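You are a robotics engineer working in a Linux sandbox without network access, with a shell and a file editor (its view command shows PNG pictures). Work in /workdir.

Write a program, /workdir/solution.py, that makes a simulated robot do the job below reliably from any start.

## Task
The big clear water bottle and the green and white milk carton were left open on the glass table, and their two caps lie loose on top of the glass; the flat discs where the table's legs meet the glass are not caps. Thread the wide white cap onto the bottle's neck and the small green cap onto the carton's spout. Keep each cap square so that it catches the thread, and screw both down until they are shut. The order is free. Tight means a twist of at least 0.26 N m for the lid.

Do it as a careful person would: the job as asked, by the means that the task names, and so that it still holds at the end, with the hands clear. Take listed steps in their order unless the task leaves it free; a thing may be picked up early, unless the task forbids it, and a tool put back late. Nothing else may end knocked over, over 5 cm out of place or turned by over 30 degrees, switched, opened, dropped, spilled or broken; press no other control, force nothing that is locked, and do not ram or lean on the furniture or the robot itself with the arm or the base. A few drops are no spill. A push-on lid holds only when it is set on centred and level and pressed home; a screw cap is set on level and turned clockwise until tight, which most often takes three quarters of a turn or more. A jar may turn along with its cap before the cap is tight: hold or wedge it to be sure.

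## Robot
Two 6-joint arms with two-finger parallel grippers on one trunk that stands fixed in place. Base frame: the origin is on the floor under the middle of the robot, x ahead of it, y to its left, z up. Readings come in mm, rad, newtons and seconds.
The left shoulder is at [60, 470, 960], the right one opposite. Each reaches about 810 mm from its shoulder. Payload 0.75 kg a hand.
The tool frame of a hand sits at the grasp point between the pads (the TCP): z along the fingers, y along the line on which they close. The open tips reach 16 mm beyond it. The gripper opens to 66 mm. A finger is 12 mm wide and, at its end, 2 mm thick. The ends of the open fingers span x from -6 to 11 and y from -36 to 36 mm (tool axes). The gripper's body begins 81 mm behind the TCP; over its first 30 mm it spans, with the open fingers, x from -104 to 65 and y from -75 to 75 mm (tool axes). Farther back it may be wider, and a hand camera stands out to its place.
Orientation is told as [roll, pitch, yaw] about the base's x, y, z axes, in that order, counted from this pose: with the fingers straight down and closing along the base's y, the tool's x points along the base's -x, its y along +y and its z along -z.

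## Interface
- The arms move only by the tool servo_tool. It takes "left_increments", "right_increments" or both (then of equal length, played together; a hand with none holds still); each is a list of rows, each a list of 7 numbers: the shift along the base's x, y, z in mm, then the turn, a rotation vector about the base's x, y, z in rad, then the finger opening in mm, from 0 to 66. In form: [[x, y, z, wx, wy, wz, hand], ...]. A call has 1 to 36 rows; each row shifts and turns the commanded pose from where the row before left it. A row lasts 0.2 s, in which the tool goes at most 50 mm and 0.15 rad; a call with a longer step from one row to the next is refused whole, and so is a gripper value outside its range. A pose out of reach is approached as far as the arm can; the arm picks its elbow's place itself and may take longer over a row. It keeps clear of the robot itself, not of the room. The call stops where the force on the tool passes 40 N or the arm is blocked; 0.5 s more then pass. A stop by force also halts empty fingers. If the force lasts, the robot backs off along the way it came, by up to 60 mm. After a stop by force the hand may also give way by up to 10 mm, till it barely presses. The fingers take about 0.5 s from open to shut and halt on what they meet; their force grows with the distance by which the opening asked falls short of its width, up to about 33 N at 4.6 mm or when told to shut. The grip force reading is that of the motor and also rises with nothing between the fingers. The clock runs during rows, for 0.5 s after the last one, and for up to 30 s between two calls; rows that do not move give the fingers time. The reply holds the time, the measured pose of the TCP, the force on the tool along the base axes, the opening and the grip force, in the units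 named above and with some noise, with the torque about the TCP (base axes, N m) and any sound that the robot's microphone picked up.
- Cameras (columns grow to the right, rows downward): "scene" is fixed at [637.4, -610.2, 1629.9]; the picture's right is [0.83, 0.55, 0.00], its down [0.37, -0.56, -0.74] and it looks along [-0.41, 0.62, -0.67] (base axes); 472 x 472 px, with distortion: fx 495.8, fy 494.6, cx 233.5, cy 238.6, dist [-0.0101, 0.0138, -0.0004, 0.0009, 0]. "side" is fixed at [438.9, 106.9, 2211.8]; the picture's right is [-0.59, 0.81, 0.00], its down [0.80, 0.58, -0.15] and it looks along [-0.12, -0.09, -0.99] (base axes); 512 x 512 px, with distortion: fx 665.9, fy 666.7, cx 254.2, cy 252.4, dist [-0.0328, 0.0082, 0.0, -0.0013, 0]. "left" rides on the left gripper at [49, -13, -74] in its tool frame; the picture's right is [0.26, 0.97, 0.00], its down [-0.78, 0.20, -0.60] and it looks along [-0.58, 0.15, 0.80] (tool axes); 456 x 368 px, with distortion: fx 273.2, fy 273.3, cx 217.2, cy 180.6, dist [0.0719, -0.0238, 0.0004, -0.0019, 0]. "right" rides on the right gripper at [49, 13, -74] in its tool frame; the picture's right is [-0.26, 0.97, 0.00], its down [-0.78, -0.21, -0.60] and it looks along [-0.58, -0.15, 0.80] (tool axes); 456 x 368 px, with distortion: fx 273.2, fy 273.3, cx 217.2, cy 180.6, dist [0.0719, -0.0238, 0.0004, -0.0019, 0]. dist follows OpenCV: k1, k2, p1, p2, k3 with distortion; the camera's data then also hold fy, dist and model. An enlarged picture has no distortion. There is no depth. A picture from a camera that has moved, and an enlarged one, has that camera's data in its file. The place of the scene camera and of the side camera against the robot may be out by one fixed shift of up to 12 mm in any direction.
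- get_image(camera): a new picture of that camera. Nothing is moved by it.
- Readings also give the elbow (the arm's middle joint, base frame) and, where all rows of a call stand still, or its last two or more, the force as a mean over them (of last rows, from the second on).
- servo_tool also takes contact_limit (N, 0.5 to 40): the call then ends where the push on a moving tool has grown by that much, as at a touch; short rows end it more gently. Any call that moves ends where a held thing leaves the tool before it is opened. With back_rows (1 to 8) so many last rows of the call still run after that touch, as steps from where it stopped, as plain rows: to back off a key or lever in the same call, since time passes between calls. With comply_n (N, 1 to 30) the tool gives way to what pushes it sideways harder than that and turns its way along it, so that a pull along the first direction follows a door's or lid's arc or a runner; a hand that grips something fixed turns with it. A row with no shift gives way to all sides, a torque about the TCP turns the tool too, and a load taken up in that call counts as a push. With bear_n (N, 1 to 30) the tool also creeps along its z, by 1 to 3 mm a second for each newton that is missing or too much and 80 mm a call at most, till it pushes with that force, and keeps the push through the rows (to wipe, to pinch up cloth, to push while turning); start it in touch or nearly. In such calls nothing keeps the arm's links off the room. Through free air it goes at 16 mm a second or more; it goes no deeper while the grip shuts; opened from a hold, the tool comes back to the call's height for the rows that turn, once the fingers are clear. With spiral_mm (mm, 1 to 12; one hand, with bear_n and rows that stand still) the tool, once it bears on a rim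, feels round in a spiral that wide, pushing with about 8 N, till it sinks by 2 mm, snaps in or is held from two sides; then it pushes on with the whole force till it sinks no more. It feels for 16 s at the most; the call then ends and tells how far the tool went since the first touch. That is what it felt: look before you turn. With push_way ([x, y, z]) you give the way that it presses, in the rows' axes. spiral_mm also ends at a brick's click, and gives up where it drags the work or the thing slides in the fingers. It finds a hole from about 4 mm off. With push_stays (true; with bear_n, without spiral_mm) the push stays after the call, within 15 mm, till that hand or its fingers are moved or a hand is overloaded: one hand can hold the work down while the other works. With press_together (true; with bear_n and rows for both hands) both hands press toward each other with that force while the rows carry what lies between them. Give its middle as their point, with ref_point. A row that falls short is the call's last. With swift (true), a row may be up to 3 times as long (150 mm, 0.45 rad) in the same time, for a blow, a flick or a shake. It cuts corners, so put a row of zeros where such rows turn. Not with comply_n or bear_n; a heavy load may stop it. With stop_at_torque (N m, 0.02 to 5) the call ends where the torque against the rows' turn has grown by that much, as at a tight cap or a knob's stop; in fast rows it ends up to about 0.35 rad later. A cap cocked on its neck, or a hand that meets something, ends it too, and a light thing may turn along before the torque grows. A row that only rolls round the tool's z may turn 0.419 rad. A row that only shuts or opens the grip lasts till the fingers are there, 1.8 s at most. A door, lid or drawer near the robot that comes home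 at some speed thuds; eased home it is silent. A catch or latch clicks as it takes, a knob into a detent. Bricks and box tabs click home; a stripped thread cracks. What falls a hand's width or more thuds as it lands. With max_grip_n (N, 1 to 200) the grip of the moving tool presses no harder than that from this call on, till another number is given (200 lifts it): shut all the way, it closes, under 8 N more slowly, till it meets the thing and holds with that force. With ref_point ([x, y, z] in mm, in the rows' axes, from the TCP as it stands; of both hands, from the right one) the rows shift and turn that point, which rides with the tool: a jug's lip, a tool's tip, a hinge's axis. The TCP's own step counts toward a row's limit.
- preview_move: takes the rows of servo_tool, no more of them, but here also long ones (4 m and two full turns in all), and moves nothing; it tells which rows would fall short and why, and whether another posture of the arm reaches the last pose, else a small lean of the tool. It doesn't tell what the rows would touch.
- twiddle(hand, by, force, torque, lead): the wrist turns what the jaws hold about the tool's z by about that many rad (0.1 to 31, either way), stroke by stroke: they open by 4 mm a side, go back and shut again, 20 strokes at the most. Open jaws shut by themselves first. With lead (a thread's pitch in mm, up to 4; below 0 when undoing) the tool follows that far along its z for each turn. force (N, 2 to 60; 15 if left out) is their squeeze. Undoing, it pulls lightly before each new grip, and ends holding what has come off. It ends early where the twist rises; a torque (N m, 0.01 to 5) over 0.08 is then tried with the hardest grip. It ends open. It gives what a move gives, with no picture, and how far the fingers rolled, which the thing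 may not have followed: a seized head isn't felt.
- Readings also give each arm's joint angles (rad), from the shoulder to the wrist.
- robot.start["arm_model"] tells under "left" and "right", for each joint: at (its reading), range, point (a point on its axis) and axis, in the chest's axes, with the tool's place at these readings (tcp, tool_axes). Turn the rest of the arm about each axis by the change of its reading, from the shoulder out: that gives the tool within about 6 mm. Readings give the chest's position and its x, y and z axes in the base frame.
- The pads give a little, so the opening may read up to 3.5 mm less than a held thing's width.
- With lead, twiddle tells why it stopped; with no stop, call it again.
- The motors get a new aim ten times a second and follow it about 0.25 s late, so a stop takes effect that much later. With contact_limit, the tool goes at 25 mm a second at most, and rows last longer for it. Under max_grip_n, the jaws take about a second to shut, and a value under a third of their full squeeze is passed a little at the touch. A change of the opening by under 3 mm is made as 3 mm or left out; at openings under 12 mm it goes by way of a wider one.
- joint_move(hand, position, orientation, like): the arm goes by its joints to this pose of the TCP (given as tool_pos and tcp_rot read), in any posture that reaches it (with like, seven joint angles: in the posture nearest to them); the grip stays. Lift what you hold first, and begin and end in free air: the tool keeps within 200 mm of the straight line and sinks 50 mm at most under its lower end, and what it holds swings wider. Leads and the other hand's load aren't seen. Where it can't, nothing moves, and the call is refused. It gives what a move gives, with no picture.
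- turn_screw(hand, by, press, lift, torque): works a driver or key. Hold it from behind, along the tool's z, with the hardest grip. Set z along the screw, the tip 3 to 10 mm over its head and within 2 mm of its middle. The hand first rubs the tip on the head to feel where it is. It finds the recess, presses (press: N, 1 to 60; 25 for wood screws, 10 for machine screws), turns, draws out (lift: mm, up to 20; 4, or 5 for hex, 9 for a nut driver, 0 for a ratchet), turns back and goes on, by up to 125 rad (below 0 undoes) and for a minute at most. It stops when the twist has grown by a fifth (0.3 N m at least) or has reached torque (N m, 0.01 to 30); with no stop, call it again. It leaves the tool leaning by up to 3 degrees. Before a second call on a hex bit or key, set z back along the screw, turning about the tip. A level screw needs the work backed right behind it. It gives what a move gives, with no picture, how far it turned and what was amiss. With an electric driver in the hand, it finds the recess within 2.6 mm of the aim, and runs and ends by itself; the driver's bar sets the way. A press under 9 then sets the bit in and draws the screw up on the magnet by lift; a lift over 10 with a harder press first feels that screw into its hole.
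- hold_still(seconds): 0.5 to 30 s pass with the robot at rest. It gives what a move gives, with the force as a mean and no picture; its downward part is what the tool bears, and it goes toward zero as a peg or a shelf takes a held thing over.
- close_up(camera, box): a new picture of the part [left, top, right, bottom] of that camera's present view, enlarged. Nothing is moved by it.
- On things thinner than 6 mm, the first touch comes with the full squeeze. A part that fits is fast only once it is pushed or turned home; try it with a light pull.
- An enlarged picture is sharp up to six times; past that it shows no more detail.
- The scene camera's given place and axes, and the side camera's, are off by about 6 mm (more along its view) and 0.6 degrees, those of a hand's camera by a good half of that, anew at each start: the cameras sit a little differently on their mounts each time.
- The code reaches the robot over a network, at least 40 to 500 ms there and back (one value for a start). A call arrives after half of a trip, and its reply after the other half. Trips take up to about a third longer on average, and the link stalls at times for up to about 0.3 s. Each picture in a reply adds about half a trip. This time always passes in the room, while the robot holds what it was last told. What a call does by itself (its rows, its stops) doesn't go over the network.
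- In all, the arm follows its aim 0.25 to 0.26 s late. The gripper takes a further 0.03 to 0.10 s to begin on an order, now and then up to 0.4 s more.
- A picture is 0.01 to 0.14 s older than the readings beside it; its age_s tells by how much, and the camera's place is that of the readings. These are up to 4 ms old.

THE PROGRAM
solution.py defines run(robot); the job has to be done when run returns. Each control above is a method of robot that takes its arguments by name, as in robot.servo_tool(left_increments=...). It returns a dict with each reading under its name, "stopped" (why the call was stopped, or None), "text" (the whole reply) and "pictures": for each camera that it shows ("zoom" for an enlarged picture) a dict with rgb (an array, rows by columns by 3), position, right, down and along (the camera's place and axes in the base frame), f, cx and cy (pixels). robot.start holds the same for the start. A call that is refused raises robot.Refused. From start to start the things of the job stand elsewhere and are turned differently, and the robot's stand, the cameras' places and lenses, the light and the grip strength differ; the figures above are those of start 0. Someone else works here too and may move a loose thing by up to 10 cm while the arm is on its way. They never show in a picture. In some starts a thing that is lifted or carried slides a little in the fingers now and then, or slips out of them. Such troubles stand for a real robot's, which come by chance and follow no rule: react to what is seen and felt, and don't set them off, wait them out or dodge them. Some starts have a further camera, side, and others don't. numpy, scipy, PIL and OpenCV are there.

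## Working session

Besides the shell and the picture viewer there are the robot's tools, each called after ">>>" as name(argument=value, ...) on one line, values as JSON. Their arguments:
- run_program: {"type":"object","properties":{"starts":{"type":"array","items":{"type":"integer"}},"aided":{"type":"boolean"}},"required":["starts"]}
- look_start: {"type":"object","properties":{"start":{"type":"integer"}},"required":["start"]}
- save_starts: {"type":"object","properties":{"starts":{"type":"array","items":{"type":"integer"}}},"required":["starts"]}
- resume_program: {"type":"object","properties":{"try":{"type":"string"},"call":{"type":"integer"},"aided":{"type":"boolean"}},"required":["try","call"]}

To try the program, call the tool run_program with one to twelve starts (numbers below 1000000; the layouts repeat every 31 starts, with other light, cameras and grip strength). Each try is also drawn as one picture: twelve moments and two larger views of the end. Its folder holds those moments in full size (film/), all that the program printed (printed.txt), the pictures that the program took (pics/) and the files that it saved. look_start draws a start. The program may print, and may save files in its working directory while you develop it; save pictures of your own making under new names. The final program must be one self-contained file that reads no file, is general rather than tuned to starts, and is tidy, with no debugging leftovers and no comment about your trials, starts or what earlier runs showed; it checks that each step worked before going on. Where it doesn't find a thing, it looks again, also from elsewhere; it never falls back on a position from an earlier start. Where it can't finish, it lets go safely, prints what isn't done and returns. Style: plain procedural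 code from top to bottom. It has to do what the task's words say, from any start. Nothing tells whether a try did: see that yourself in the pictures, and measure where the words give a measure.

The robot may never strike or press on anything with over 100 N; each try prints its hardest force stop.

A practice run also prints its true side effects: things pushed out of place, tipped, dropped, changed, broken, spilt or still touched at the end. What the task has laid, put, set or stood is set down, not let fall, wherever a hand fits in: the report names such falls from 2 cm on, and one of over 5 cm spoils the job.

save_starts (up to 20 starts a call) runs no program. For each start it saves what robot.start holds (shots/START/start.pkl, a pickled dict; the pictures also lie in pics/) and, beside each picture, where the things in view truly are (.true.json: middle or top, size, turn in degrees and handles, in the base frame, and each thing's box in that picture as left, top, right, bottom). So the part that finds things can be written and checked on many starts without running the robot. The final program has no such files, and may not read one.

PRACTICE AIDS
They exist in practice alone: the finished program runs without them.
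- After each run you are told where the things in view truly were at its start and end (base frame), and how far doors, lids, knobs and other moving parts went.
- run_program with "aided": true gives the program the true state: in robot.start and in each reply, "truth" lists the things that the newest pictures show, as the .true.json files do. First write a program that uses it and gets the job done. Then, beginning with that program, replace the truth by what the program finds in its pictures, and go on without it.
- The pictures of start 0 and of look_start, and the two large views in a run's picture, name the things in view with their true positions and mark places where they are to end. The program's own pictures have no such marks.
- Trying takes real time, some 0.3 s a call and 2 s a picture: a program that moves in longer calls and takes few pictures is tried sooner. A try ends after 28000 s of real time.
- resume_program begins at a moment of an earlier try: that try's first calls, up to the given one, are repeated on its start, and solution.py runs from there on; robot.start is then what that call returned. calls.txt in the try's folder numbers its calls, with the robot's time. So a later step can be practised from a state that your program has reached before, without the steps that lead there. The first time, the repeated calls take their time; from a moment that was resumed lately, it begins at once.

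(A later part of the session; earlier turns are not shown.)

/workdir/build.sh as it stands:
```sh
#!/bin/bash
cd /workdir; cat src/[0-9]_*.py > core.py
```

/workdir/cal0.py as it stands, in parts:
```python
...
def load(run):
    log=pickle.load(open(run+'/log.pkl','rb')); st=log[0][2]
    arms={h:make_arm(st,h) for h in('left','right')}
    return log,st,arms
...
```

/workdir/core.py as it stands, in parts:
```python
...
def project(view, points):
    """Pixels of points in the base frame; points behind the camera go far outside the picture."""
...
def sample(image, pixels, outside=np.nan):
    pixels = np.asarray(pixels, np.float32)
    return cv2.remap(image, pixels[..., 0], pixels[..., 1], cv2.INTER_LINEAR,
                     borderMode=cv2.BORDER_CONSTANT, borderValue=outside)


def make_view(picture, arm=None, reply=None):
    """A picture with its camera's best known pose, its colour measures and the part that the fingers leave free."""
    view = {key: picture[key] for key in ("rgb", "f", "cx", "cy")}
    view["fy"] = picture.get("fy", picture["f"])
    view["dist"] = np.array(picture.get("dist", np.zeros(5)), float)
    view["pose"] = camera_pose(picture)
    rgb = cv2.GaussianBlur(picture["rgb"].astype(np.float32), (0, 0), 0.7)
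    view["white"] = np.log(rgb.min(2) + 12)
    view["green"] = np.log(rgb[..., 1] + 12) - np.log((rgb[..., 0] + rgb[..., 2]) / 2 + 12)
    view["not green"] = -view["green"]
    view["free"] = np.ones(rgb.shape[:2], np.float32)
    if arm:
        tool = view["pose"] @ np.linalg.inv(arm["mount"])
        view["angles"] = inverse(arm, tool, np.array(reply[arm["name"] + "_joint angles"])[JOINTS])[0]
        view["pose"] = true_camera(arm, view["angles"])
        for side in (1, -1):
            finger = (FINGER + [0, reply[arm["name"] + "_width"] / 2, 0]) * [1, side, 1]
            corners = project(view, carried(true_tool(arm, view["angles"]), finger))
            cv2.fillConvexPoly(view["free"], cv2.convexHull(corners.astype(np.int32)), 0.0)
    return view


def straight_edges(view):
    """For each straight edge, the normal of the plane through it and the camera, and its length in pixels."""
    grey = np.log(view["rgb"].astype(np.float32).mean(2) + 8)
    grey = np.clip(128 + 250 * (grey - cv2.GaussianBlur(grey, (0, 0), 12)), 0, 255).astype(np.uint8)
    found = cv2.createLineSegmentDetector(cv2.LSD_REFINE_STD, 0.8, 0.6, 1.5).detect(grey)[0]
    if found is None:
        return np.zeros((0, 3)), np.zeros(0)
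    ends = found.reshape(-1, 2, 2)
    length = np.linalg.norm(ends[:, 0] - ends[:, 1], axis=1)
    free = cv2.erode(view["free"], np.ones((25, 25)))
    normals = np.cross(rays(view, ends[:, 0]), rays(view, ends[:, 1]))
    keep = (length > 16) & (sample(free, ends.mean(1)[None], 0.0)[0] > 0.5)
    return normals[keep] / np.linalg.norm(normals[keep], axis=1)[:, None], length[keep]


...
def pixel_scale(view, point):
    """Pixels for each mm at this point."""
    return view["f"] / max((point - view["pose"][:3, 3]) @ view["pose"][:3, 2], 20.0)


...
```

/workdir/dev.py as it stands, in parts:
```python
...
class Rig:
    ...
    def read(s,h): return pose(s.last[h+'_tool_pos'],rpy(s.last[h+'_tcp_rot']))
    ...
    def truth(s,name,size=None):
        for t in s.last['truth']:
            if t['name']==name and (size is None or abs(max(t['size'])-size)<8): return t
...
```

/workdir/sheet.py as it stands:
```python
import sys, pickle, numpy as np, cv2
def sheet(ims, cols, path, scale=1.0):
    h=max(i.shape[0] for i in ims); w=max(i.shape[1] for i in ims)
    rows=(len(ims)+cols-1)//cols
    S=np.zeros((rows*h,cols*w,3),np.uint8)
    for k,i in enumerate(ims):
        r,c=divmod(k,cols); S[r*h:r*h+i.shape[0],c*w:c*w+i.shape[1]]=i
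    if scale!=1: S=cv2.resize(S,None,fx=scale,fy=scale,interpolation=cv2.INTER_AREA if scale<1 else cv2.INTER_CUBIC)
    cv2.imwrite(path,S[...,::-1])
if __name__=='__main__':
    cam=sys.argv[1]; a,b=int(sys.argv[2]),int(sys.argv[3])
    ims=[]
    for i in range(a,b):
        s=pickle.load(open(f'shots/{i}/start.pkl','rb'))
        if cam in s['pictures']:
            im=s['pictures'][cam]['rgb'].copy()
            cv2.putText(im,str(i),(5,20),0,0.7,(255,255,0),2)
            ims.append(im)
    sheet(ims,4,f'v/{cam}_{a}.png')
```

```bash
cd /workdir && mkdir -p old && cp core.py old/core_v0.py && cat > src/0_head.py <<'EOF'
"""Screw the green cap onto the milk carton and the white cap onto the water bottle.

Lengths are in mm and angles in rad, in the base frame. A round thing's place is the middle of its top.
The hand cameras find the things, and also show how the arms truly lie against their readings.
"""
import cv2
import numpy as np
from scipy.spatial.transform import Rotation

DEG = np.pi / 180
UP = np.array([0.0, 0.0, 1.0])
FINGERS_DOWN = np.diag([-1.0, 1.0, -1.0])
TABLE = 750.0

# The arm: waist, shoulder, elbow, forearm, wrist and roll; at zero it points straight up.
JOINT_AXES = np.eye(3)[[2, 1, 1, 2, 1, 2]]
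LOWEST = np.array([-2.0, -1.2, 0.3, -2.9, 0.35, -2.9])
HIGHEST = np.array([2.0, 1.35, 2.6, 2.9, 2.12, 2.9])
PLAY = np.array([3.5, 22.0, 8.0, 5.0, 5.0, 3.0]) / 1000
FINEST = np.array([0.3, 0.6, 0.6, 1.0, 1.0, 2.0]) / 1000
ERROR_SPREAD = np.r_[np.array([1.2, 0.4, 0.4, 2.5, 2.0, 2.5]) * DEG, [0.3 * DEG] * 3, [3.5] * 3]
WIDE_OPEN = 66.0
FINGERTIPS = 16.0

# Balls (x, y, z, radius in the tool frame) that cover the gripper's body and one shut finger.
HAND_BALLS = np.array([(0, y, -103, 26) for y in (-52, -18, 18, 52)] + [(48, y, -88, 24) for y in (-16, 16)]
                      + [(-88, 0, -115, 30), (-50, 0, -115, 28), (0, 0, -135, 42), (0, 0, -170, 38), (0, 0, -200, 38)])
FINGER_BALLS = np.array([(0, 1, 10, 6), (2, 6, -12, 11), (3, 12, -35, 17), (3, 16, -60, 22)])
FINGER_CORNERS = np.array([(x, y, 17) for x in (-7, 7) for y in (0, 3)] + [(x, y, -52) for x in (-18, 25) for y in (0, 35)])
DECK_FRONT, DECK_TOP = 205.0, 833.0
ABOVE_CAPS = 1010.0

# An outline is that of a stack of circles (radius, height), across which a colour measure falls (1) or rises (-1).
WHITE_CAP = {"outlines": [([(23.0, -28.5), (23.0, -1.1), (21.7, 0.0)], "white", 1)], "height": TABLE + 28.5}
GREEN_CAP = {"outlines": [([(13.55, -11.8), (12.85, -1.7), (11.7, 0.0)], "green", 1)], "height": TABLE + 11.8}
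COLLAR = {"outlines": [([(23.2, -2.0), (23.2, -0.4)], "white", 1), ([(20.2, 0.0)], "white", -1)], "height": TABLE + 260}
SPOUT = {"outlines": [([(15.5, -9.7)], "white", 1), ([(9.0, 0.0)], "white", -1)], "height": TABLE + 233}
HEIGHT_SPREAD = 3.0
EDGE_STEP = 0.06


class Trouble(Exception):
    """A step did not work; the text tells which."""
EOF
cat > src/1_geometry.py <<'EOF'


# ---------------------------------------------------------------- geometry and kinematics

def rotation(vector):
    return cv2.Rodrigues(np.asarray(vector, float))[0]


def turn_between(start, end):
    """The rotation vector that turns one pose into the other."""
    return Rotation.from_matrix(end[:3, :3] @ start[:3, :3].T).as_rotvec()


def pose(position, matrix):
    result = np.eye(4)
    result[:3, :3], result[:3, 3] = matrix, position
    return result


def carried(frame, points):
    """Points given in a frame, in the axes that the frame itself is given in."""
    return np.asarray(points, float) @ frame[:3, :3].T + frame[:3, 3]


def shifted(frame, shift):
    return pose(frame[:3, 3] + shift, frame[:3, :3])


def tool_pose(position, azimuth, lean, roll=0.0):
    """The tool with its fingers leaning from straight down toward the azimuth."""
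    return pose(position, rotation(UP * azimuth) @ rotation([0, -lean, 0]) @ FINGERS_DOWN @ rotation(UP * roll))


def bearing(arm, place):
    """The azimuth from the arm's shoulder to a place."""
    return np.arctan2(place[1] - arm["shoulder"][1], place[0] - arm["shoulder"][0])


def forward(arm, angles):
    """The tool's pose and the axes and places of the joints at these joint angles."""
    place, turn, axes, places = arm["shoulder"], np.eye(3), [], []
    for axis, angle, length in zip(JOINT_AXES, angles, arm["links"]):
        axes.append(turn @ axis)
        places.append(place)
        turn = turn @ rotation(axis * angle)
        place = place + length * turn[:, 2]
    return pose(place, turn), np.array(axes), np.array(places)


def inverse(arm, tool):
    """The joint angles that give this pose; out of reach, the elbow comes out straight."""
    _, upper, fore, _, hand, _ = arm["links"]
    wrist = tool[:3, 3] - hand * tool[:3, 2] - arm["shoulder"]
    elbow = np.arccos(np.clip((wrist @ wrist - upper ** 2 - fore ** 2) / (2 * upper * fore), -1, 1))
    waist = np.arctan2(wrist[1], wrist[0])
    shoulder = np.arctan2(np.hypot(*wrist[:2]), wrist[2]) - np.arctan2(fore * np.sin(elbow), upper + fore * np.cos(elbow))
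    rest = (rotation(UP * waist) @ rotation([0, shoulder + elbow, 0])).T @ tool[:3, :3]
    return np.array([waist, shoulder, elbow, np.arctan2(rest[1, 2], rest[0, 2]),
                     np.arccos(np.clip(rest[2, 2], -1, 1)), np.arctan2(rest[2, 1], -rest[2, 0])])


def make_arm(start, name):
    model = start["arm_model"][name]
    points = np.array([model["point"][1], model["point"][3], model["point"][5], model["tcp"]])
    upper, fore, hand = np.linalg.norm(np.diff(points, axis=0), axis=1)
    arm = {
        "name": name,
        "side": 1 if name == "left" else -1,
        "shoulder": points[0] + start["chest position"],
        "links": [0, upper, fore, 0, hand, 0],
        "error": np.zeros(len(ERROR_SPREAD)),
        "way": np.zeros(6),
        "opening": WIDE_OPEN,
        "views": [],
        "marks": [],
    }
    take_readings(arm, start)
    arm["mount"] = np.linalg.inv(forward(arm, arm["angles"])[0]) @ camera_pose(start["pictures"][name])
    return arm


def take_readings(arm, reply):
    turn = Rotation.from_euler("xyz", reply[arm["name"] + "_tcp_rot"]).as_matrix()
    arm["angles"] = inverse(arm, pose(reply[arm["name"] + "_tool_pos"], turn @ FINGERS_DOWN))
    arm["width"] = reply[arm["name"] + "_width"]
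    arm["moment"] = np.array(reply[arm["name"] + "_moment"])


def camera_pose(picture):
    axes = np.array([picture["right"], picture["down"], picture["along"]]).T
    return pose(picture["position"], Rotation.from_matrix(axes).as_matrix())


def true_tool(arm, angles=None):
    """Where the tool truly is at these joint readings, or at the present ones."""
    return forward(arm, (arm["angles"] if angles is None else angles) + arm["error"][:6])[0]


def true_camera(arm, angles):
    return true_tool(arm, angles) @ pose(arm["error"][9:], rotation(arm["error"][6:9])) @ arm["mount"]


def readings_at(arm, tool):
    """What the joints read when the tool truly has this pose."""
    return inverse(arm, tool) - arm["error"][:6]
EOF
python - <<'EOF'
s=open('src/2_vision.py').read()
a=s.index('def make_view'); b=s.index('def straight_edges')
s=s[:a]+'''def make_view(picture, arm):
    """A hand camera's picture with its best known pose, its colour measures and the part that the fingers leave free."""
    view = {key: picture[key] for key in ("rgb", "f", "cx", "cy")}
    view["fy"] = picture.get("fy", picture["f"])
    view["dist"] = np.array(picture.get("dist", np.zeros(5)), float)
    view["angles"] = inverse(arm, camera_pose(picture) @ np.linalg.inv(arm["mount"]))
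    view["pose"] = true_camera(arm, view["angles"])
    rgb = cv2.GaussianBlur(picture["rgb"].astype(np.float32), (0, 0), 0.7)
    view["white"] = np.log(rgb.min(2) + 12)
    view["green"] = np.log(rgb[..., 1] + 12) - np.log((rgb[..., 0] + rgb[..., 2]) / 2 + 12)
    view["free"] = np.ones(rgb.shape[:2], np.float32)
    for side in (1, -1):
        finger = (FINGER_CORNERS + [0, arm["width"] / 2, 0]) * [1, side, 1]
        corners = project(view, carried(true_tool(arm, view["angles"]), finger))
        cv2.fillConvexPoly(view["free"], cv2.convexHull(corners.astype(np.int32)), 0.0)
    return view


'''+s[b:]
open('src/2_vision.py','w').write(s)
EOF
cat > src/4_motion.py <<'EOF'


# ---------------------------------------------------------------- motion

def clearance(arm, angles, obstacles, opening):
    """The least gap between the arm and the table, the robot's deck and upright cylinders (x, y, radius, top)."""
    tool, _, places = forward(arm, angles + arm["error"][:6])
    fingers = [(FINGER_BALLS + [0, opening / 2, 0, 0]) * [1, side, 1, 1] for side in (1, -1)]
    balls = np.vstack(fingers + [HAND_BALLS])
    points = np.vstack([carried(tool, balls[:, :3]), np.linspace(places[4], places[2], 8)])
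    radii = np.r_[balls[:, 3], [34] * 8]
    gaps = [np.hypot(np.maximum(points[:, 0] - DECK_FRONT, 0), np.maximum(points[:, 2] - DECK_TOP, 0)) - radii,
            (points[:, 2] - TABLE - radii)[2 * len(FINGER_BALLS):]]
    for x, y, radius, top in obstacles:
        aside = np.hypot(points[:, 0] - x, points[:, 1] - y) - radius
        gaps.append(np.hypot(np.maximum(aside, 0), np.maximum(points[:, 2] - top, 0)) - radii)
    return np.concatenate(gaps).min()


def room_at(arm, tool, obstacles, opening=WIDE_OPEN):
    """The arm's clearance with the tool at this pose, or minus infinity where it does not reach it."""
    angles = readings_at(arm, tool)
    if np.any(angles < LOWEST) or np.any(angles > HIGHEST):
        return -np.inf
    return clearance(arm, angles, obstacles, opening)


def send(robot, arm, rows, **options):
    """Play rows of six steps with the arm's present opening, in as many calls as they take; tell why they stopped."""
    rows = [[*map(float, row), float(arm["opening"])] for row in rows]
    for first in range(0, len(rows), 36):
        reply = robot.servo_tool(**{arm["name"] + "_increments": rows[first:first + 36]}, **options)
        take_readings(arm, reply)
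        if reply["stopped"]:
            arm["way"] = np.zeros(6)
            return reply["stopped"]
    return None


def rows_through(arm, path, rest=2):
    """Rows that take the joints through these readings, with the play taken up wherever a joint turns back."""
    last, lag, rows = arm["angles"], arm["way"] * PLAY, []
    before = forward(arm, last + lag)[0]
    for angles in path:
        moves = np.abs(angles - last) > FINEST
        way = np.where(moves, np.sign(angles - last), arm["way"])
        last, lag, arm["way"] = np.where(moves, angles, last), lag + 0.85 * PLAY * (way - arm["way"]), way
        after = forward(arm, last + lag)[0]
        shift, turn = after[:3, 3] - before[:3, 3], turn_between(before, after)
        parts = int(max(np.linalg.norm(shift) / 49, np.linalg.norm(turn) / 0.147)) + 1
        rows += [np.r_[shift, turn] / parts] * parts
        before = after
    return rows + [np.zeros(6)] * rest


def follow(robot, arm, path, rest=2):
    stopped = send(robot, arm, rows_through(arm, path, rest))
    if stopped:
        raise Trouble(f"the {arm['name']} arm was stopped: {stopped}")


def joint_line(arm, start, end):
    """Readings from the start to the end in even steps that fit in a row."""
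    tools = [forward(arm, angles)[0] for angles in np.linspace(start, end, 7)]
    rows = max(max(np.linalg.norm(b[:3, 3] - a[:3, 3]) / 40, np.linalg.norm(turn_between(a, b)) / 0.135) for a, b in zip(tools, tools[1:]))
    return list(np.linspace(start, end, int(6 * rows) + 2)[1:])


def straight_line(arm, start, end, step):
    """Readings that take the tool straight from one true pose to another."""
    shift, turn = end[:3, 3] - start[:3, 3], turn_between(start, end)
    count = int(max(np.linalg.norm(shift) / step, np.linalg.norm(turn) / 0.1)) + 1
    return [readings_at(arm, pose(start[:3, 3] + part * shift, rotation(part * turn) @ start[:3, :3]))
            for part in np.linspace(0, 1, count + 1)[1:]]


def move(robot, arm, goal, step=25):
    follow(robot, arm, straight_line(arm, true_tool(arm), goal, step))


def at_height(tool, height):
    """The pose raised to this height, if it is lower."""
    return shifted(tool, UP * max(height - tool[2, 3], 0))


def travel(robot, arm, goal, obstacles):
    """Go up from the table, over the things with the shoulder lifted as far as they ask, and down to the goal."""
    here = true_tool(arm)
    way_out = straight_line(arm, here, at_height(here, ABOVE_CAPS), 25) if here[2, 3] < ABOVE_CAPS else [arm["angles"]]
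    entry = at_height(goal, ABOVE_CAPS)
    start, end = way_out[-1], readings_at(arm, entry)
    margin = min(35, clearance(arm, start, obstacles, arm["opening"]), clearance(arm, end, obstacles, arm["opening"])) - 3
    for lift in np.arange(0, 0.7, 0.1):
        raised = np.array([0, -lift, 0, 0, 0, 0])
        across = joint_line(arm, start + raised, end + raised)
        if min(clearance(arm, angles, obstacles, arm["opening"]) for angles in across) > margin:
            break
    path = way_out + joint_line(arm, start, start + raised) + across + joint_line(arm, end + raised, end)
    follow(robot, arm, path + straight_line(arm, entry, goal, 25))


def settle(robot, arm, goal, aside=0.4, upright=1.0):
    """Nudge the tool till it is within these distances of the goal; tell whether it got there."""
    wanted, push = readings_at(arm, goal), np.zeros(6)
    for _ in range(10):
        tool = true_tool(arm)
        miss = goal[:3, 3] - tool[:3, 3]
        if np.hypot(*miss[:2]) < aside and abs(miss[2]) < upright and np.linalg.norm(turn_between(tool, goal)) < 0.6 * DEG:
            return True
        asked, before = wanted - arm["angles"], arm["angles"]
        follow(robot, arm, [wanted + np.sign(asked) * push], rest=1)
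        stuck = (np.abs(asked) > 2 * FINEST) & ((arm["angles"] - before) / np.where(asked == 0, 1, asked) < 0.25)
        push = stuck * 0.12 * PLAY
    return False


def set_opening(robot, arm, opening):
    arm["opening"] = opening
    send(robot, arm, [np.zeros(6)] * 3)
EOF
./build.sh
cat > layouts.py <<'EOF'
import pickle,json,glob,numpy as np
def layout(i):
    T={}
    for f in glob.glob(f'/workdir/shots/{i}/pics/*.true.json'):
        for t in json.load(open(f))['things']:
            n={'big water bottle':'bottle','milk carton':'carton'}.get(t['name']) or (('wc' if max(t['size'])>38 else 'gc') if t['name']=='lid' else None)
            if n: T[n]=np.array([*t['centre'][:2],t['yaw']],float)
    if 'wc' not in T: T['wc']=np.array([T['bottle'][0]-120,T['bottle'][1]-130,0])
    if 'gc' not in T: T['gc']=np.array([T['bottle'][0]-140,T['bottle'][1]+100,0])
    return T
EOF
cat > plan0.py <<'EOF'
from core import *
from layouts import *
np.set_printoptions(precision=2,suppress=True,linewidth=170)
st=pickle.load(open('shots/0/start.pkl','rb')); arms={h:make_arm(st,h) for h in('left','right')}
for h in arms: print(arms[h]['angles'],st[h+'_joint angles'],arms[h]['links'])
def obst(T):
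    b,c=T['bottle'],T['carton']
    return [(b[0],b[1],r,z) for r,z in((75,955),(58,975),(42,995),(24,1042))],[(c[0],c[1],r,z) for r,z in((49,978),(16,990))]
for i in range(31):
    T=layout(i); B,C=obst(T); out=f'{i:2d} '+' '.join(f'{k[0]}{v[:2].astype(int)}' for k,v in sorted(T.items()))
    for cap,neck,z,zn,op,other in(('gc','carton',768,995,45,B),('wc','bottle',770,1030,66,C)):
        arm=min(arms.values(),key=lambda a:np.hypot(*(T[neck][:2]-a['shoulder'][:2])))
        res=[]
        for lean in (0,-10,-20,20,30,40):
            az=np.arange(0,360,10)*DEG
            c=[min(room_at(arm,tool_pose([*T[cap][:2],zz],a,lean*DEG),B+C,op) for zz in (z,z+40,z+80,z+130,z+180,1010)) for a in az]
            rng=sum(min(room_at(arm,tool_pose([*T[neck][:2],zz],a,lean*DEG),other,op) for zz in(zn,zn+30))>10 for a in az)*10
            res.append(f'{max(max(c),-99):3.0f}/{rng:3d}')
        out+=f' | {arm["name"][0]} '+' '.join(res)
    print(out)
EOF
python plan0.py
```

```text
[-0.86  0.25  1.02 -0.    1.88 -0.86] [0.86, 0.054, 0.0, 1.218, 0.002, 1.88, 0.859] [0, np.float64(305.85199034827286), np.float64(300.04774620050057), 0, np.float64(199.71054053304246), 0]
[-0.   -0.14  1.39 -0.    1.9  -0.  ] [0.0, -0.337, 0.0, 1.583, 0.0, 1.901, -0.002] [0, np.float64(305.894916597187), np.float64(300.00554994866343), 0, np.float64(199.70425633921778), 0]
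 0 b[430   0] c[476 197] g[290 100] w[ 310 -130] | l  25/330  29/340  32/240  32/260  36/230  31/220 | r  35/  0  40/  0  43/  0  45/  0  48/ 90  33/120
 1 b[430 -50] c[480 134] g[290  50] w[ 310 -180] | l  25/  0  29/150  32/150  32/180  36/190  31/190 | r  35/  0  40/  0  43/ 80  45/110  48/140  33/150
 2 b[430  50] c[383 202] g[290 150] w[310 -80] | l  -1/330   6/330  12/300  10/330   5/310   0/270 | l -99/  0 -99/  0  15/ 80  21/110  16/140  -1/150
 3 b[430   0] c[467 146] g[290 100] w[ 310 -130] | l  25/330  29/210  32/180  32/210  35/210  31/190 | r  35/  0  40/  0  43/  0  45/  0  48/ 90  33/120
 4 b[430  50] c[477 213] g[290 150] w[310 -80] | l  25/330  29/330  32/240  32/270  36/240  31/230 | l -99/  0 -99/  0  15/ 80  21/110  16/140  -1/150
 5 b[480   0] c[331 195] g[340 100] w[ 360 -130] | l  -8/340  -7/340   8/340   8/320  10/320  22/280 | r  38/  0  47/  0  58/  0  53/  0  48/ 30  33/ 90
 6 b[462  80] c[436 249] g[290 100] w[342 -50] | l  28/330  23/330  22/330  22/330  23/290  21/250 | l -99/  0 -99/  0  16/100  40/120  37/140  24/150
 7 b[430 -50] c[432 155] g[290  50] w[ 310 -180] | l  25/330  27/330  25/250  32/280  23/250  18/230 | r  35/  0  40/  0  43/ 80  45/110  48/140  33/150
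 8 b[430 -50] c[317 179] g[290  50] w[ 310 -180] | l  18/330  19/330  13/340  10/330   2/330 -12/290 | r  35/  0  40/  0  43/ 80  45/110  48/140  33/150
 9 b[430   0] c[343 236] g[290 100] w[ 310 -130] | l  23/330  19/330  13/340  13/330   5/330  -7/290 | r  35/  0  40/  0  43/  0  45/  0  48/ 90  33/120
10 b[430   0] c[316 261] g[290 100] w[ 310 -130] | l  25/330  19/330  13/340  13/330   5/330  -6/330 | r  35/  0  40/  0  43/  0  45/  0  48/ 90  33/120
11 b[430   0] c[382 186] g[290 100] w[ 310 -130] | l  15/330  19/330  13/340  10/330   5/300  -7/260 | r  35/  0  40/  0  43/  0  45/  0  48/ 90  33/120
12 b[430  50] c[525 255] g[290 150] w[310 -80] | l  25/340  29/260  32/200  32/220  36/220  31/200 | l -99/  0 -99/  0  15/ 80  21/110  16/140  -1/150
13 b[430 -50] c[442 211] g[290  50] w[ 310 -180] | l  25/340  29/340  32/340  32/330  36/260  28/240 | r  35/  0  40/  0  43/ 80  45/110  48/140  33/150
14 b[430   0] c[303 242] g[290 100] w[ 310 -130] | l  23/330  19/340  13/340  13/320   5/320  -6/320 | r  35/  0  40/  0  43/  0  45/  0  48/ 90  33/120
15 b[430   0] c[510 250] g[290 100] w[ 310 -130] | l  25/340  29/340  32/230  32/250  36/230  31/220 | r  35/  0  40/  0  43/  0  45/  0  48/ 90  33/120
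16 b[430   0] c[330 234] g[290 100] w[ 310 -130] | l  21/330  19/330  13/340  13/330   5/330  -7/310 | r  35/  0  40/  0  43/  0  45/  0  48/ 90  33/120
17 b[430   0] c[474 165] g[290 100] w[ 310 -130] | l  25/330  29/240  32/200  32/220  36/210  31/200 | r  35/  0  40/  0  43/  0  45/  0  48/ 90  33/120
18 b[448  51] c[387 217] g[290  50] w[328 -79] | l  19/330  20/330  16/340  16/330  15/320  10/270 | l -99/  0 -99/  0  17/ 70  31/ 90  26/130  16/140
19 b[430  50] c[382 208] g[290 150] w[310 -80] | l   3/330   7/330  13/320  10/330   5/310   0/270 | l -99/  0 -99/  0  15/ 80  21/110  16/140  -1/150
20 b[430  50] c[494 248] g[290 150] w[310 -80] | l  25/330  29/340  32/260  32/280  36/240  31/230 | l -99/  0 -99/  0  15/ 80  21/110  16/140  -1/150
21 b[430   0] c[407 207] g[290 100] w[ 310 -130] | l  25/330  23/340  20/340  22/330  12/290   2/260 | r  35/  0  40/  0  43/  0  45/  0  48/ 90  33/120
22 b[430   0] c[358 242] g[290 100] w[ 310 -130] | l  25/330  19/340  13/340  16/330   5/330  -7/290 | r  35/  0  40/  0  43/  0  45/  0  48/ 90  33/120
23 b[430   0] c[437 160] g[290 100] w[ 310 -130] | l  25/330  29/330  22/220  23/280  15/250  10/230 | r  35/  0  40/  0  43/  0  45/  0  48/ 90  33/120
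24 b[430   0] c[329 243] g[290 100] w[ 310 -130] | l  25/330  19/330  13/340  13/330   5/330  -7/310 | r  35/  0  40/  0  43/  0  45/  0  48/ 90  33/120
25 b[430   0] c[322 238] g[290 100] w[ 310 -130] | l  23/330  19/330  13/340  13/330   5/330  -7/310 | r  35/  0  40/  0  43/  0  45/  0  48/ 90  33/120
26 b[430   0] c[372 165] g[290 100] w[ 310 -130] | l  -3/340   4/340  11/340  10/330   5/290  -7/260 | r  35/  0  40/  0  43/  0  45/  0  48/ 90  33/120
27 b[430   0] c[444 128] g[290 100] w[ 310 -130] | l  25/330  28/240  22/200  22/220  20/200  21/190 | r  35/  0  40/  0  43/  0  45/  0  48/ 90  33/120
28 b[430   0] c[418 193] g[290 100] w[ 310 -130] | l  25/330  26/330  23/340  23/330  12/270   6/250 | r  35/  0  40/  0  43/  0  45/  0  48/ 90  33/120
29 b[491 150] c[332 225] g[290 150] w[371  20] | l -17/330 -13/330  -3/340 -14/330  -7/330  10/300 | l -99/  0  43/100  32/140  53/160  48/160  33/170
30 b[430 -50] c[409 188] g[290  50] w[ 310 -180] | l  25/330  26/330  20/340  32/330  22/280  10/250 | r  35/  0  40/  0  43/ 80  45/110  48/140  33/150
```

```bash
cd /workdir && cat > cover.py <<'EOF'
from core import *
import pickle
from sheet import sheet
np.set_printoptions(precision=2,suppress=True,linewidth=170)
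st=pickle.load(open('shots/0/start.pkl','rb')); arms={h:make_arm(st,h) for h in('left','right')}
def fake(arm,T):
    q=readings_at(arm,T); C=true_camera(arm,q); p=dict(st['pictures'][arm['name']]); p.update(position=C[:3,3],right=C[:3,0],down=C[:3,1],along=C[:3,2])
    return make_view(p,arm),q
S=[(300,150,1170,0,-10,0),(430,130,1200,0,35,140),(380,-20,1190,0,35,-140),(330,-30,1150,0,15,70),(430,260,1200,0,30,-130)]
ims=[]
for h,arm in arms.items():
  tot=np.zeros((200,130,3),np.uint8)
  for x,y,z,da,lean,roll in S:
    s=arm['side']; p=(x,s*y,z); T=tool_pose(p,bearing(arm,p)+s*da*DEG,lean*DEG,s*roll*DEG); v,q=fake(arm,T); print(h,q,room_at(arm,T,[]),v['pose'][:3,3],v['pose'][:3,2])
    Y,X=np.meshgrid(np.linspace(400,-400,200),np.linspace(180,700,130),indexing='ij'); im=np.zeros((200,130,3),np.uint8)
    for c,zz in((0,770),(1,1000)):
        im[...,c]=200*sample(v['free'],project(v,np.stack([X,Y,0*X+zz],-1)),0.0)
    tot+=im//5; im[[25,100,175]]=255; im[:,[30,80]]=255; ims.append(im)
  ims.append(tot)
sheet(ims,6,'v/a.png',1.5)
EOF
python cover.py
```

```text
left [-0.93  0.64  0.37  0.    2.31  0.  ] -inf [ 269.22  171.09 1250.71] [ 0.38 -0.25 -0.89]
left [-0.74  0.38  0.78  0.    1.37  2.44] 377.1526934922863 [ 444.39  171.87 1277.11] [-0.2  -0.48 -0.85]
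left [-0.99  0.87  0.   -0.    1.66 -2.44] -inf [ 355.29  -22.75 1270.87] [ 0.22  0.12 -0.97]
left [-1.08  0.93  0.    0.    1.95  1.22] -inf [ 330.66   56.73 1191.36] [-0.18 -0.71 -0.69]
left [-0.52  0.15  1.04 -0.    1.43 -2.27] 392.522338687346 [ 413.98  234.95 1283.8 ] [ 0.15  0.31 -0.94]
right [ 0.93  0.63  0.38 -0.    2.31  0.  ] -inf [ 267.94 -170.22 1251.14] [ 0.38  0.25 -0.89]
right [ 0.74  0.38  0.79  0.    1.37 -2.44] 377.3799891354606 [ 444.52 -173.44 1276.96] [-0.2   0.48 -0.86]
right [ 0.99  0.87  0.   -0.    1.66  2.44] -inf [ 356.7    22.98 1272.08] [ 0.22 -0.12 -0.97]
right [ 1.08  0.93  0.    0.    1.95 -1.22] -inf [ 329.73  -57.59 1191.62] [-0.18  0.7  -0.69]
right [ 0.52  0.15  1.04 -0.    1.43  2.27] 392.52867027815466 [ 415.21 -235.24 1284.78] [ 0.15 -0.31 -0.94]
```

View /workdir/v/a.png

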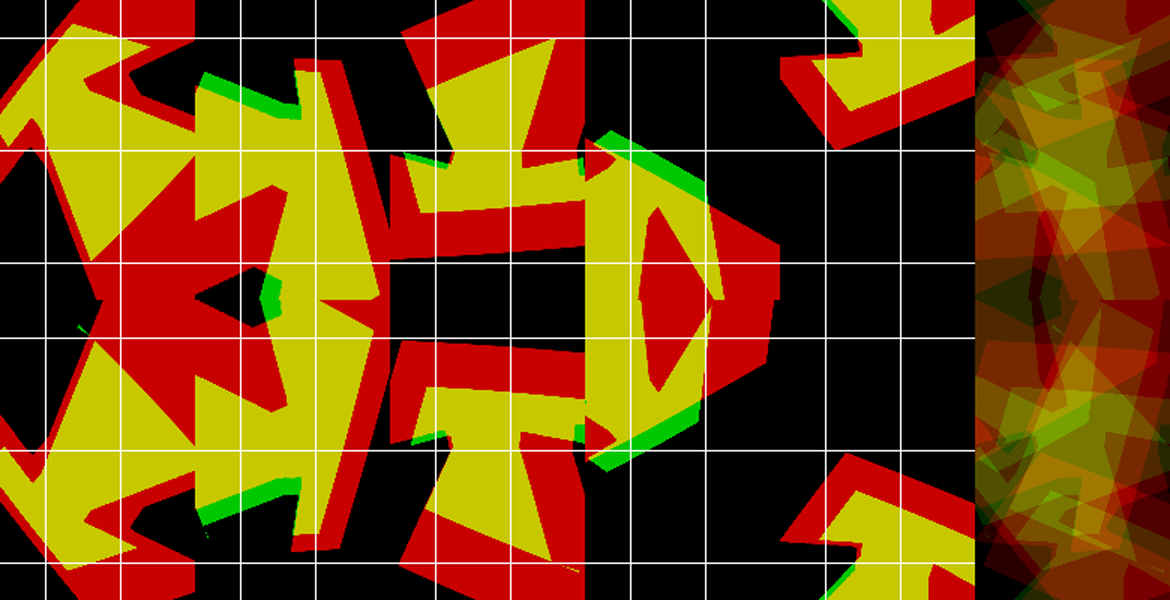

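```bash
cd /workdir && cat > cover2.py <<'EOF'
from core import *
import pickle
from sheet import sheet
np.set_printoptions(precision=2,suppress=True,linewidth=170)
st=pickle.load(open('shots/0/start.pkl','rb')); arm=make_arm(st,'left')
p=dict(st['pictures']['left']); v0=make_view(p,arm); free=cv2.erode(v0['free'],np.ones((15,15)),borderValue=0)
X,Y=np.meshgrid(np.arange(230,481,20),np.arange(-240,281,20)); P1=np.stack([X,Y,0*X+770],-1).reshape(-1,3)
X,Y=np.meshgrid(np.arange(270,601,20),np.arange(-150,361,20)); P2=np.stack([X,Y,0*X+1000],-1).reshape(-1,3)
P=np.vstack([P1,P2]).astype(float); wt=np.r_[np.exp(-((P1[:,0]-320)/150)**2-(P1[:,1]/300)**2),np.exp(-((P2[:,0]-430)/170)**2-((P2[:,1]-100)/250)**2)]
def cov(c):
    x,y,z,da,lean,roll=c; T=tool_pose((x,y,z),bearing(arm,(x,y))+da*DEG,lean*DEG,roll*DEG); q=readings_at(arm,T)
    if np.any(q<LOWEST+0.08) or np.any(q>HIGHEST-0.03): return None
    v=dict(v0,pose=true_camera(arm,q)); d=P-v['pose'][:3,3]; cs=-d[:,2]/np.linalg.norm(d,axis=1)
    return sample(free,project(v,P)[None],0.0)[0]*np.clip((cs-0.45)/0.3,0,1)
rng=np.random.default_rng(1); C=[];V=[]
while len(C)<12000:
    c=(rng.integers(25,55)*10,rng.integers(-10,35)*10,rng.integers(113,135)*10,0,rng.integers(-2,12)*5,rng.integers(-15,16)*10)
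    r=cov(c)
    if r is not None: C.append(c);V.append(r)
V=np.array(V,np.float32)
def val(t): return (1-0.35**t)@wt/wt.sum()
for n in (3,4):
  best=None
  for tr in range(6):
    S=list(rng.integers(0,len(C),n))
    for it in range(3):
        for k in range(n):
            rest=V[S].sum(0)-V[S[k]]; S[k]=int(np.argmax(val(V+rest)))
    s=val(V[S].sum(0))
    if best is None or s>best[0]: best=(s,S)
  t=V[best[1]].sum(0); print(n,best[0],[tuple(map(int,C[k])) for k in best[1]],[(wt*(t>k)).sum()/wt.sum() for k in (0.5,1.5)])
S=best[1]
for k in range(2):
    S.append(int(np.argmax(val(V+V[S].sum(0))))); t=V[S].sum(0); print(tuple(map(int,C[S[-1]])),[(wt*(t>k)).sum()/wt.sum() for k in (0.5,1.5)])
EOF
python cover2.py
```

```text
3 0.9214615594749741 [(260, 90, 1300, 0, 40, -140), (410, 330, 1310, 0, 55, 150), (290, 150, 1340, 0, 50, -150)] [np.float64(0.9996672095539537), np.float64(0.9461477928707018)]
4 0.9640489875851982 [(360, 320, 1340, 0, 45, 140), (260, 90, 1300, 0, 40, -140), (290, 150, 1340, 0, 50, -150), (390, 340, 1340, 0, 40, 150)] [np.float64(0.9996672095539537), np.float64(0.9923056493747399)]
(250, 130, 1320, 0, 50, -120) [np.float64(0.9996672095539537), np.float64(0.9992576323337308)]
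(260, 110, 1310, 0, 50, -150) [np.float64(0.9996672095539537), np.float64(0.9992576323337308)]
```

```bash
cd /workdir && df -h . | tail -1; du -sh runs/008_start3 runs/008_start3/*; ls runs/008_start3/pics | head -12; head -12 runs/008_start3/calls.txt | cut -c1-150; ls runs/006_start3/pics | head; tail -3 runs/006_start3/calls.txt | cut -c1-200
```

```text
/dev/vda        252G  1.8G   80G   3% /
47M	runs/008_start3
000_left.json
000_left.png
000_right.json
000_right.png
000_scene.json
000_scene.png
000_side.json
000_side.png
004_right.json
004_right.png
005_zoom.json
005_zoom.png
1 2.6 s servo_tool
2 5.2 s servo_tool
3 5.4 s get_image
4 5.6 s close_up
5 6.7 s servo_tool
6 6.8 s get_image
7 7.0 s close_up
8 9.1 s servo_tool
9 9.3 s get_image
10 9.5 s close_up
11 11.6 s servo_tool
12 11.7 s get_image
039_zoom.json
039_zoom.png
047_zoom.json
047_zoom.png
048_zoom.json
048_zoom.png
050_zoom.json
050_zoom.png
051_zoom.json
051_zoom.png
51 139.6 s twiddle
52 139.7 s close_up
53 139.9 s close_up
```

```bash
cd /workdir && cat > tap.py <<'EOF'
"""Development only: records the calls of a try, replays them on a resume or offline, prints true states."""
import pickle, os, cv2, numpy as np, copy
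np.set_printoptions(precision=2,suppress=True,linewidth=200)
def load(run):
    return pickle.load(open(os.path.join('/workdir/runs',run,'log.pkl'),'rb'))
def full(reply):
    r=dict(reply); r['pictures']={k:(p if 'rgb' in p else dict(p,rgb=cv2.imread(p['file'])[...,::-1].copy())) for k,p in reply.get('pictures',{}).items()}
    return r
class End(BaseException): pass
class Refused(Exception): pass
class Tap:
    def __init__(s,robot=None,replay=None,calls=None):
        s.r=robot; s.old=load(replay) if replay else None
        s.n=0; s.upto=(calls if calls is not None else len(s.old)-1) if replay else 0
        s.start=s.old[0][2] if replay else robot.start
        s.log=[('start',{},s.start)]; s.last=s.start; s.state=s.start
        s.Refused=robot.Refused if robot else Refused; s.truth={}; s.note(s.start)
    def note(s,r):
        for t in r.get('truth',[]):
            n={'big water bottle':'bottle','milk carton':'carton'}.get(t['name']) or (('wc' if max(t['size'])>38 else 'gc') if t['name']=='lid' else None)
            if n: s.truth[n]=t
    def tr(s,*names):
        return ' '.join(f"{n}{[round(x) for x in t['centre']]} y{t['yaw']:.0f} t{t['tilt']:.0f}" for n in names for t in [s.truth.get(n)] if t)
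    def __getattr__(s,name):
        def call(**kw):
            s.n+=1
            if s.n<=s.upto:
                m,k,r=s.old[s.n]
                if m!=name: raise End(f'replay differs at {s.n}: {m} was called, now {name}')
                s.log.append((m,k,r)); r=full(r)
            elif s.r is None: raise End('end of log')
            else:
                r=getattr(s.r,name)(**kw); lean=dict(r)
                lean['pictures']={k:{**{a:b for a,b in p.items() if a!='rgb'},'file':os.path.abspath(f'pics/{s.n+1:03d}_{k}.png')} for k,p in r.get('pictures',{}).items()}
                s.log.append((name,kw,lean))
            s.last=r; s.note(r)
            if 'left_tool_pos' in r: s.state=r
            return r
        return call
    def save(s):
        if s.r is not None: pickle.dump(s.log,open('log.pkl','wb'))
EOF
cat > src/5_looking.py <<'EOF'


# ---------------------------------------------------------------- looking

def look(robot, arm):
    """A new picture of the hand's camera, whose straight edges are kept for the calibration."""
    view = make_view(robot.get_image(camera=arm["name"])["pictures"][arm["name"]], arm)
    arm["views"].append({"angles": view["angles"], "edges": straight_edges(view)})
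    return view


def look_closely(robot, arm, place, radius):
    """An enlarged picture of what lies within the radius of a place, or None where that is out of view."""
    whole = dict(arm["lens"], pose=true_camera(arm, arm["angles"]))
    size = np.array(whole["rgb"].shape[1::-1], float)
    middle = project(whole, place)
    if np.any(middle < 0) or np.any(middle > size):
        return None
    half = size / 2 * np.clip(radius * pixel_scale(whole, place) / (size[1] / 2), 1 / 6, 0.95)
    middle = np.clip(middle, half, size - half)
    reply = robot.close_up(camera=arm["name"], box=[int(edge) for edge in np.r_[middle - half, middle + half]])
    return make_view(reply["pictures"]["zoom"], arm)


def lookout(arm, number):
    x, y, z, lean, roll = LOOKOUTS[number]
    place = (x, y * arm["side"], z)
    return tool_pose(place, bearing(arm, place), lean * DEG, roll * DEG * arm["side"])


def park(robot, arm, obstacles):
    travel(robot, arm, tool_pose(arm["shoulder"] + PARKED, 0, 0), obstacles)
EOF
python - <<'EOF'
s=open('src/0_head.py').read()
s=s.replace("ABOVE_CAPS = 1010.0\n","""ABOVE_CAPS = 1010.0
PARKED = np.array([240.0, 0.0, 200.0])

# Poses of the left hand (x, y, z, lean and roll in degrees) that overlook the table; the right one mirrors them.
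LOOKOUTS = [(260, 90, 1300, 40, -140), (290, 150, 1340, 50, -150), (410, 330, 1310, 55, 150), (400, 100, 1230, 35, 140)]
""")
open('src/0_head.py','w').write(s)
s=open('src/1_geometry.py').read()
s=s.replace('''@ camera_pose(start["pictures"][name])
''','''@ camera_pose(start["pictures"][name])
    arm["lens"] = make_view(start["pictures"][name], arm)
''')
open('src/1_geometry.py','w').write(s)
EOF
./build.sh
cat > solution.py <<'EOF'
import sys; sys.path.insert(0,'/workdir')
from tap import *
from core import *
def run(robot):
    R=Tap(robot)
    try:
        arms={h:make_arm(R.start,h) for h in('left','right')}
        park(R,arms['right'],[])
        for h,arm in arms.items():
            for k in range(4):
                T=lookout(arm,k); travel(R,arm,T,[]); look(R,arm)
                print(R.n,h,k,R.last['time_s'],true_tool(arm)[:3,3]-T[:3,3],(arm['angles']-readings_at(arm,T))*1000)
            park(R,arm,[])
    finally: R.save()
EOF
```

```text
(no output)
```

>>> run_program(starts=[0,1,2,5,6,8,12,18,26,27,29,30], aided=true)

```text
start 0: the program crashed; ended at 6 s after 3 calls; force stops 0; side effects: none; picture: runs/009_start0/film.png
truly, at the start (base frame, mm): big water bottle middle [430.0, 0.0, 894.0], turned -90.0 degrees; milk carton middle [476.0, 197.0, 866.0], turned 40.0 degrees; lid middle [290.0, 100.0, 755.0], turned -90.0 degrees
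truly, at the end (base frame, mm): big water bottle middle [430.0, 0.0, 894.0], turned -90.0 degrees; milk carton middle [476.0, 197.0, 866.0], turned 40.0 degrees
Traceback (most recent call last):
  File "solution.py", line 12, in run
    print(R.n,h,k,R.last['time_s'],true_tool(arm)[:3,3]-T[:3,3],(arm['angles']-readings_at(arm,T))*1000)
                  ~~~~~~^^^^^^^^^^
KeyError: 'time_s'

start 1: the program crashed; ended at 9 s after 3 calls; force stops 0; side effects: none; picture: runs/009_start1/film.png
truly, at the start (base frame, mm): big water bottle middle [430.0, -50.0, 894.0], turned -90.0 degrees; milk carton middle [480.0, 134.0, 866.0], turned 97.0 degrees; lid middle [310.0, -180.0, 764.0], turned -90.0 degrees; lid middle [290.0, 50.0, 755.0], turned -90.0 degrees
truly, at the end (base frame, mm): big water bottle middle [430.0, -50.0, 894.0], turned -90.0 degrees; milk carton middle [480.0, 134.0, 866.0], turned 97.0 degrees
Traceback (most recent call last):
  File "solution.py", line 12, in run
    print(R.n,h,k,R.last['time_s'],true_tool(arm)[:3,3]-T[:3,3],(arm['angles']-readings_at(arm,T))*1000)
                  ~~~~~~^^^^^^^^^^
KeyError: 'time_s'

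start 2: the program crashed; ended at 7 s after 3 calls; force stops 0; side effects: none; picture: runs/009_start2/film.png
truly, at the start (base frame, mm): big water bottle middle [430.0, 50.0, 894.0], turned -90.0 degrees; milk carton middle [383.0, 202.0, 866.0], turned 17.0 degrees; lid middle [290.0, 150.0, 755.0], turned -90.0 degrees
truly, at the end (base frame, mm): big water bottle middle [430.0, 50.0, 894.0], turned -90.0 degrees; milk carton middle [383.0, 202.0, 866.0], turned 17.0 degrees
Traceback (most recent call last):
  File "solution.py", line 12, in run
    print(R.n,h,k,R.last['time_s'],true_tool(arm)[:3,3]-T[:3,3],(arm['angles']-readings_at(arm,T))*1000)
                  ~~~~~~^^^^^^^^^^
KeyError: 'time_s'

start 5: the program crashed; ended at 6 s after 3 calls; force stops 0; side effects: none; picture: runs/009_start5/film.png
truly, at the start (base frame, mm): big water bottle middle [480.0, 0.0, 894.0], turned -90.0 degrees; milk carton middle [331.0, 195.0, 866.0], turned 5.0 degrees; lid middle [340.0, 100.0, 755.0], turned -90.0 degrees
truly, at the end (base frame, mm): big water bottle middle [480.0, 0.0, 894.0], turned -90.0 degrees; milk carton middle [331.0, 195.0, 866.0], turned 5.0 degrees
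Traceback (most recent call last):
  File "solution.py", line 12, in run
    print(R.n,h,k,R.last['time_s'],true_tool(arm)[:3,3]-T[:3,3],(arm['angles']-readings_at(arm,T))*1000)
                  ~~~~~~^^^^^^^^^^
KeyError: 'time_s'

start 6: the program crashed; ended at 7 s after 3 calls; force stops 0; side effects: none; picture: runs/009_start6/film.png
truly, at the start (base frame, mm): big water bottle middle [462.0, 80.0, 894.0], turned -178.0 degrees; milk carton middle [436.0, 249.0, 866.0], turned 18.0 degrees; lid middle [290.0, 100.0, 755.0], turned -90.0 degrees
truly, at the end (base frame, mm): big water bottle middle [462.0, 80.0, 894.0], turned -178.0 degrees; milk carton middle [436.0, 249.0, 866.0], turned 18.0 degrees
Traceback (most recent call last):
  File "solution.py", line 12, in run
    print(R.n,h,k,R.last['time_s'],true_tool(arm)[:3,3]-T[:3,3],(arm['angles']-readings_at(arm,T))*1000)
                  ~~~~~~^^^^^^^^^^
KeyError: 'time_s'

start 8: the program crashed; ended at 10 s after 3 calls; force stops 0; side effects: none; picture: runs/009_start8/film.png
truly, at the start (base frame, mm): big water bottle middle [430.0, -50.0, 894.0], turned -90.0 degrees; milk carton middle [317.0, 179.0, 866.0], turned 152.0 degrees; lid middle [310.0, -180.0, 764.0], turned -90.0 degrees; lid middle [290.0, 50.0, 755.0], turned -90.0 degrees
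truly, at the end (base frame, mm): big water bottle middle [430.0, -50.0, 894.0], turned -90.0 degrees; milk carton middle [317.0, 179.0, 866.0], turned 152.0 degrees
Traceback (most recent call last):
  File "solution.py", line 12, in run
    print(R.n,h,k,R.last['time_s'],true_tool(arm)[:3,3]-T[:3,3],(arm['angles']-readings_at(arm,T))*1000)
                  ~~~~~~^^^^^^^^^^
KeyError: 'time_s'

start 12: the program crashed; ended at 7 s after 3 calls; force stops 0; side effects: none; picture: runs/009_start12/film.png
truly, at the start (base frame, mm): big water bottle middle [430.0, 50.0, 894.0], turned -90.0 degrees; milk carton middle [525.0, 255.0, 866.0], turned 171.0 degrees; lid middle [290.0, 150.0, 755.0], turned -90.0 degrees
truly, at the end (base frame, mm): big water bottle middle [430.0, 50.0, 894.0], turned -90.0 degrees; milk carton middle [525.0, 255.0, 866.0], turned 171.0 degrees
Traceback (most recent call last):
  File "solution.py", line 12, in run
    print(R.n,h,k,R.last['time_s'],true_tool(arm)[:3,3]-T[:3,3],(arm['angles']-readings_at(arm,T))*1000)
                  ~~~~~~^^^^^^^^^^
KeyError: 'time_s'

start 18: the program crashed; ended at 6 s after 3 calls; force stops 0; side effects: none; picture: runs/009_start18/film.png
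truly, at the start (base frame, mm): big water bottle middle [448.0, 51.0, 894.0], turned 85.0 degrees; milk carton middle [387.0, 217.0, 866.0], turned -148.0 degrees; lid middle [290.0, 50.0, 755.0], turned -90.0 degrees
truly, at the end (base frame, mm): big water bottle middle [448.0, 51.0, 894.0], turned 85.0 degrees; milk carton middle [387.0, 217.0, 866.0], turned -148.0 degrees
Traceback (most recent call last):
  File "solution.py", line 12, in run
    print(R.n,h,k,R.last['time_s'],true_tool(arm)[:3,3]-T[:3,3],(arm['angles']-readings_at(arm,T))*1000)
                  ~~~~~~^^^^^^^^^^
KeyError: 'time_s'

start 26: the program crashed; ended at 9 s after 3 calls; force stops 0; side effects: none; picture: runs/009_start26/film.png
truly, at the start (base frame, mm): big water bottle middle [430.0, 0.0, 894.0], turned -90.0 degrees; milk carton middle [372.0, 165.0, 866.0], turned 76.0 degrees; lid middle [310.0, -130.0, 764.0], turned -90.0 degrees; lid middle [290.0, 100.0, 755.0], turned -90.0 degrees
truly, at the end (base frame, mm): big water bottle middle [430.0, 0.0, 894.0], turned -90.0 degrees; milk carton middle [372.0, 165.0, 866.0], turned 76.0 degrees
Traceback (most recent call last):
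  File "solution.py", line 12, in run
    print(R.n,h,k,R.last['time_s'],true_tool(arm)[:3,3]-T[:3,3],(arm['angles']-readings_at(arm,T))*1000)
                  ~~~~~~^^^^^^^^^^
KeyError: 'time_s'

start 27: the program crashed; ended at 10 s after 3 calls; force stops 0; side effects: none; picture: runs/009_start27/film.png
truly, at the start (base frame, mm): big water bottle middle [430.0, 0.0, 894.0], turned -90.0 degrees; milk carton middle [444.0, 128.0, 866.0], turned 10.0 degrees; lid middle [310.0, -130.0, 764.0], turned -90.0 degrees; lid middle [290.0, 100.0, 755.0], turned -90.0 degrees
truly, at the end (base frame, mm): big water bottle middle [430.0, 0.0, 894.0], turned -90.0 degrees; milk carton middle [444.0, 128.0, 866.0], turned 10.0 degrees
Traceback (most recent call last):
  File "solution.py", line 12, in run
    print(R.n,h,k,R.last['time_s'],true_tool(arm)[:3,3]-T[:3,3],(arm['angles']-readings_at(arm,T))*1000)
                  ~~~~~~^^^^^^^^^^
KeyError: 'time_s'

start 29: the program crashed; ended at 7 s after 3 calls; force stops 0; side effects: none; picture: runs/009_start29/film.png
truly, at the start (base frame, mm): big water bottle middle [491.0, 150.0, 894.0], turned 160.0 degrees; milk carton middle [332.0, 225.0, 866.0], turned 150.0 degrees; lid middle [290.0, 150.0, 755.0], turned -90.0 degrees
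truly, at the end (base frame, mm): big water bottle middle [491.0, 150.0, 894.0], turned 160.0 degrees; milk carton middle [332.0, 225.0, 866.0], turned 150.0 degrees
Traceback (most recent call last):
  File "solution.py", line 12, in run
    print(R.n,h,k,R.last['time_s'],true_tool(arm)[:3,3]-T[:3,3],(arm['angles']-readings_at(arm,T))*1000)
                  ~~~~~~^^^^^^^^^^
KeyError: 'time_s'

start 30: the program crashed; ended at 9 s after 3 calls; force stops 0; side effects: none; picture: runs/009_start30/film.png
truly, at the start (base frame, mm): big water bottle middle [430.0, -50.0, 894.0], turned -90.0 degrees; milk carton middle [409.0, 188.0, 866.0], turned -47.0 degrees; lid middle [310.0, -180.0, 764.0], turned -90.0 degrees; lid middle [290.0, 50.0, 755.0], turned -90.0 degrees
truly, at the end (base frame, mm): big water bottle middle [430.0, -50.0, 894.0], turned -90.0 degrees; milk carton middle [409.0, 188.0, 866.0], turned -47.0 degrees
Traceback (most recent call last):
  File "solution.py", line 12, in run
    print(R.n,h,k,R.last['time_s'],true_tool(arm)[:3,3]-T[:3,3],(arm['angles']-readings_at(arm,T))*1000)
                  ~~~~~~^^^^^^^^^^
KeyError: 'time_s'
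```

```bash
cd /workdir && rm -rf runs/009_* && sed -i "s/R.last\['time_s'\]/R.state['time_s']/" solution.py
```

```text
(no output)
```

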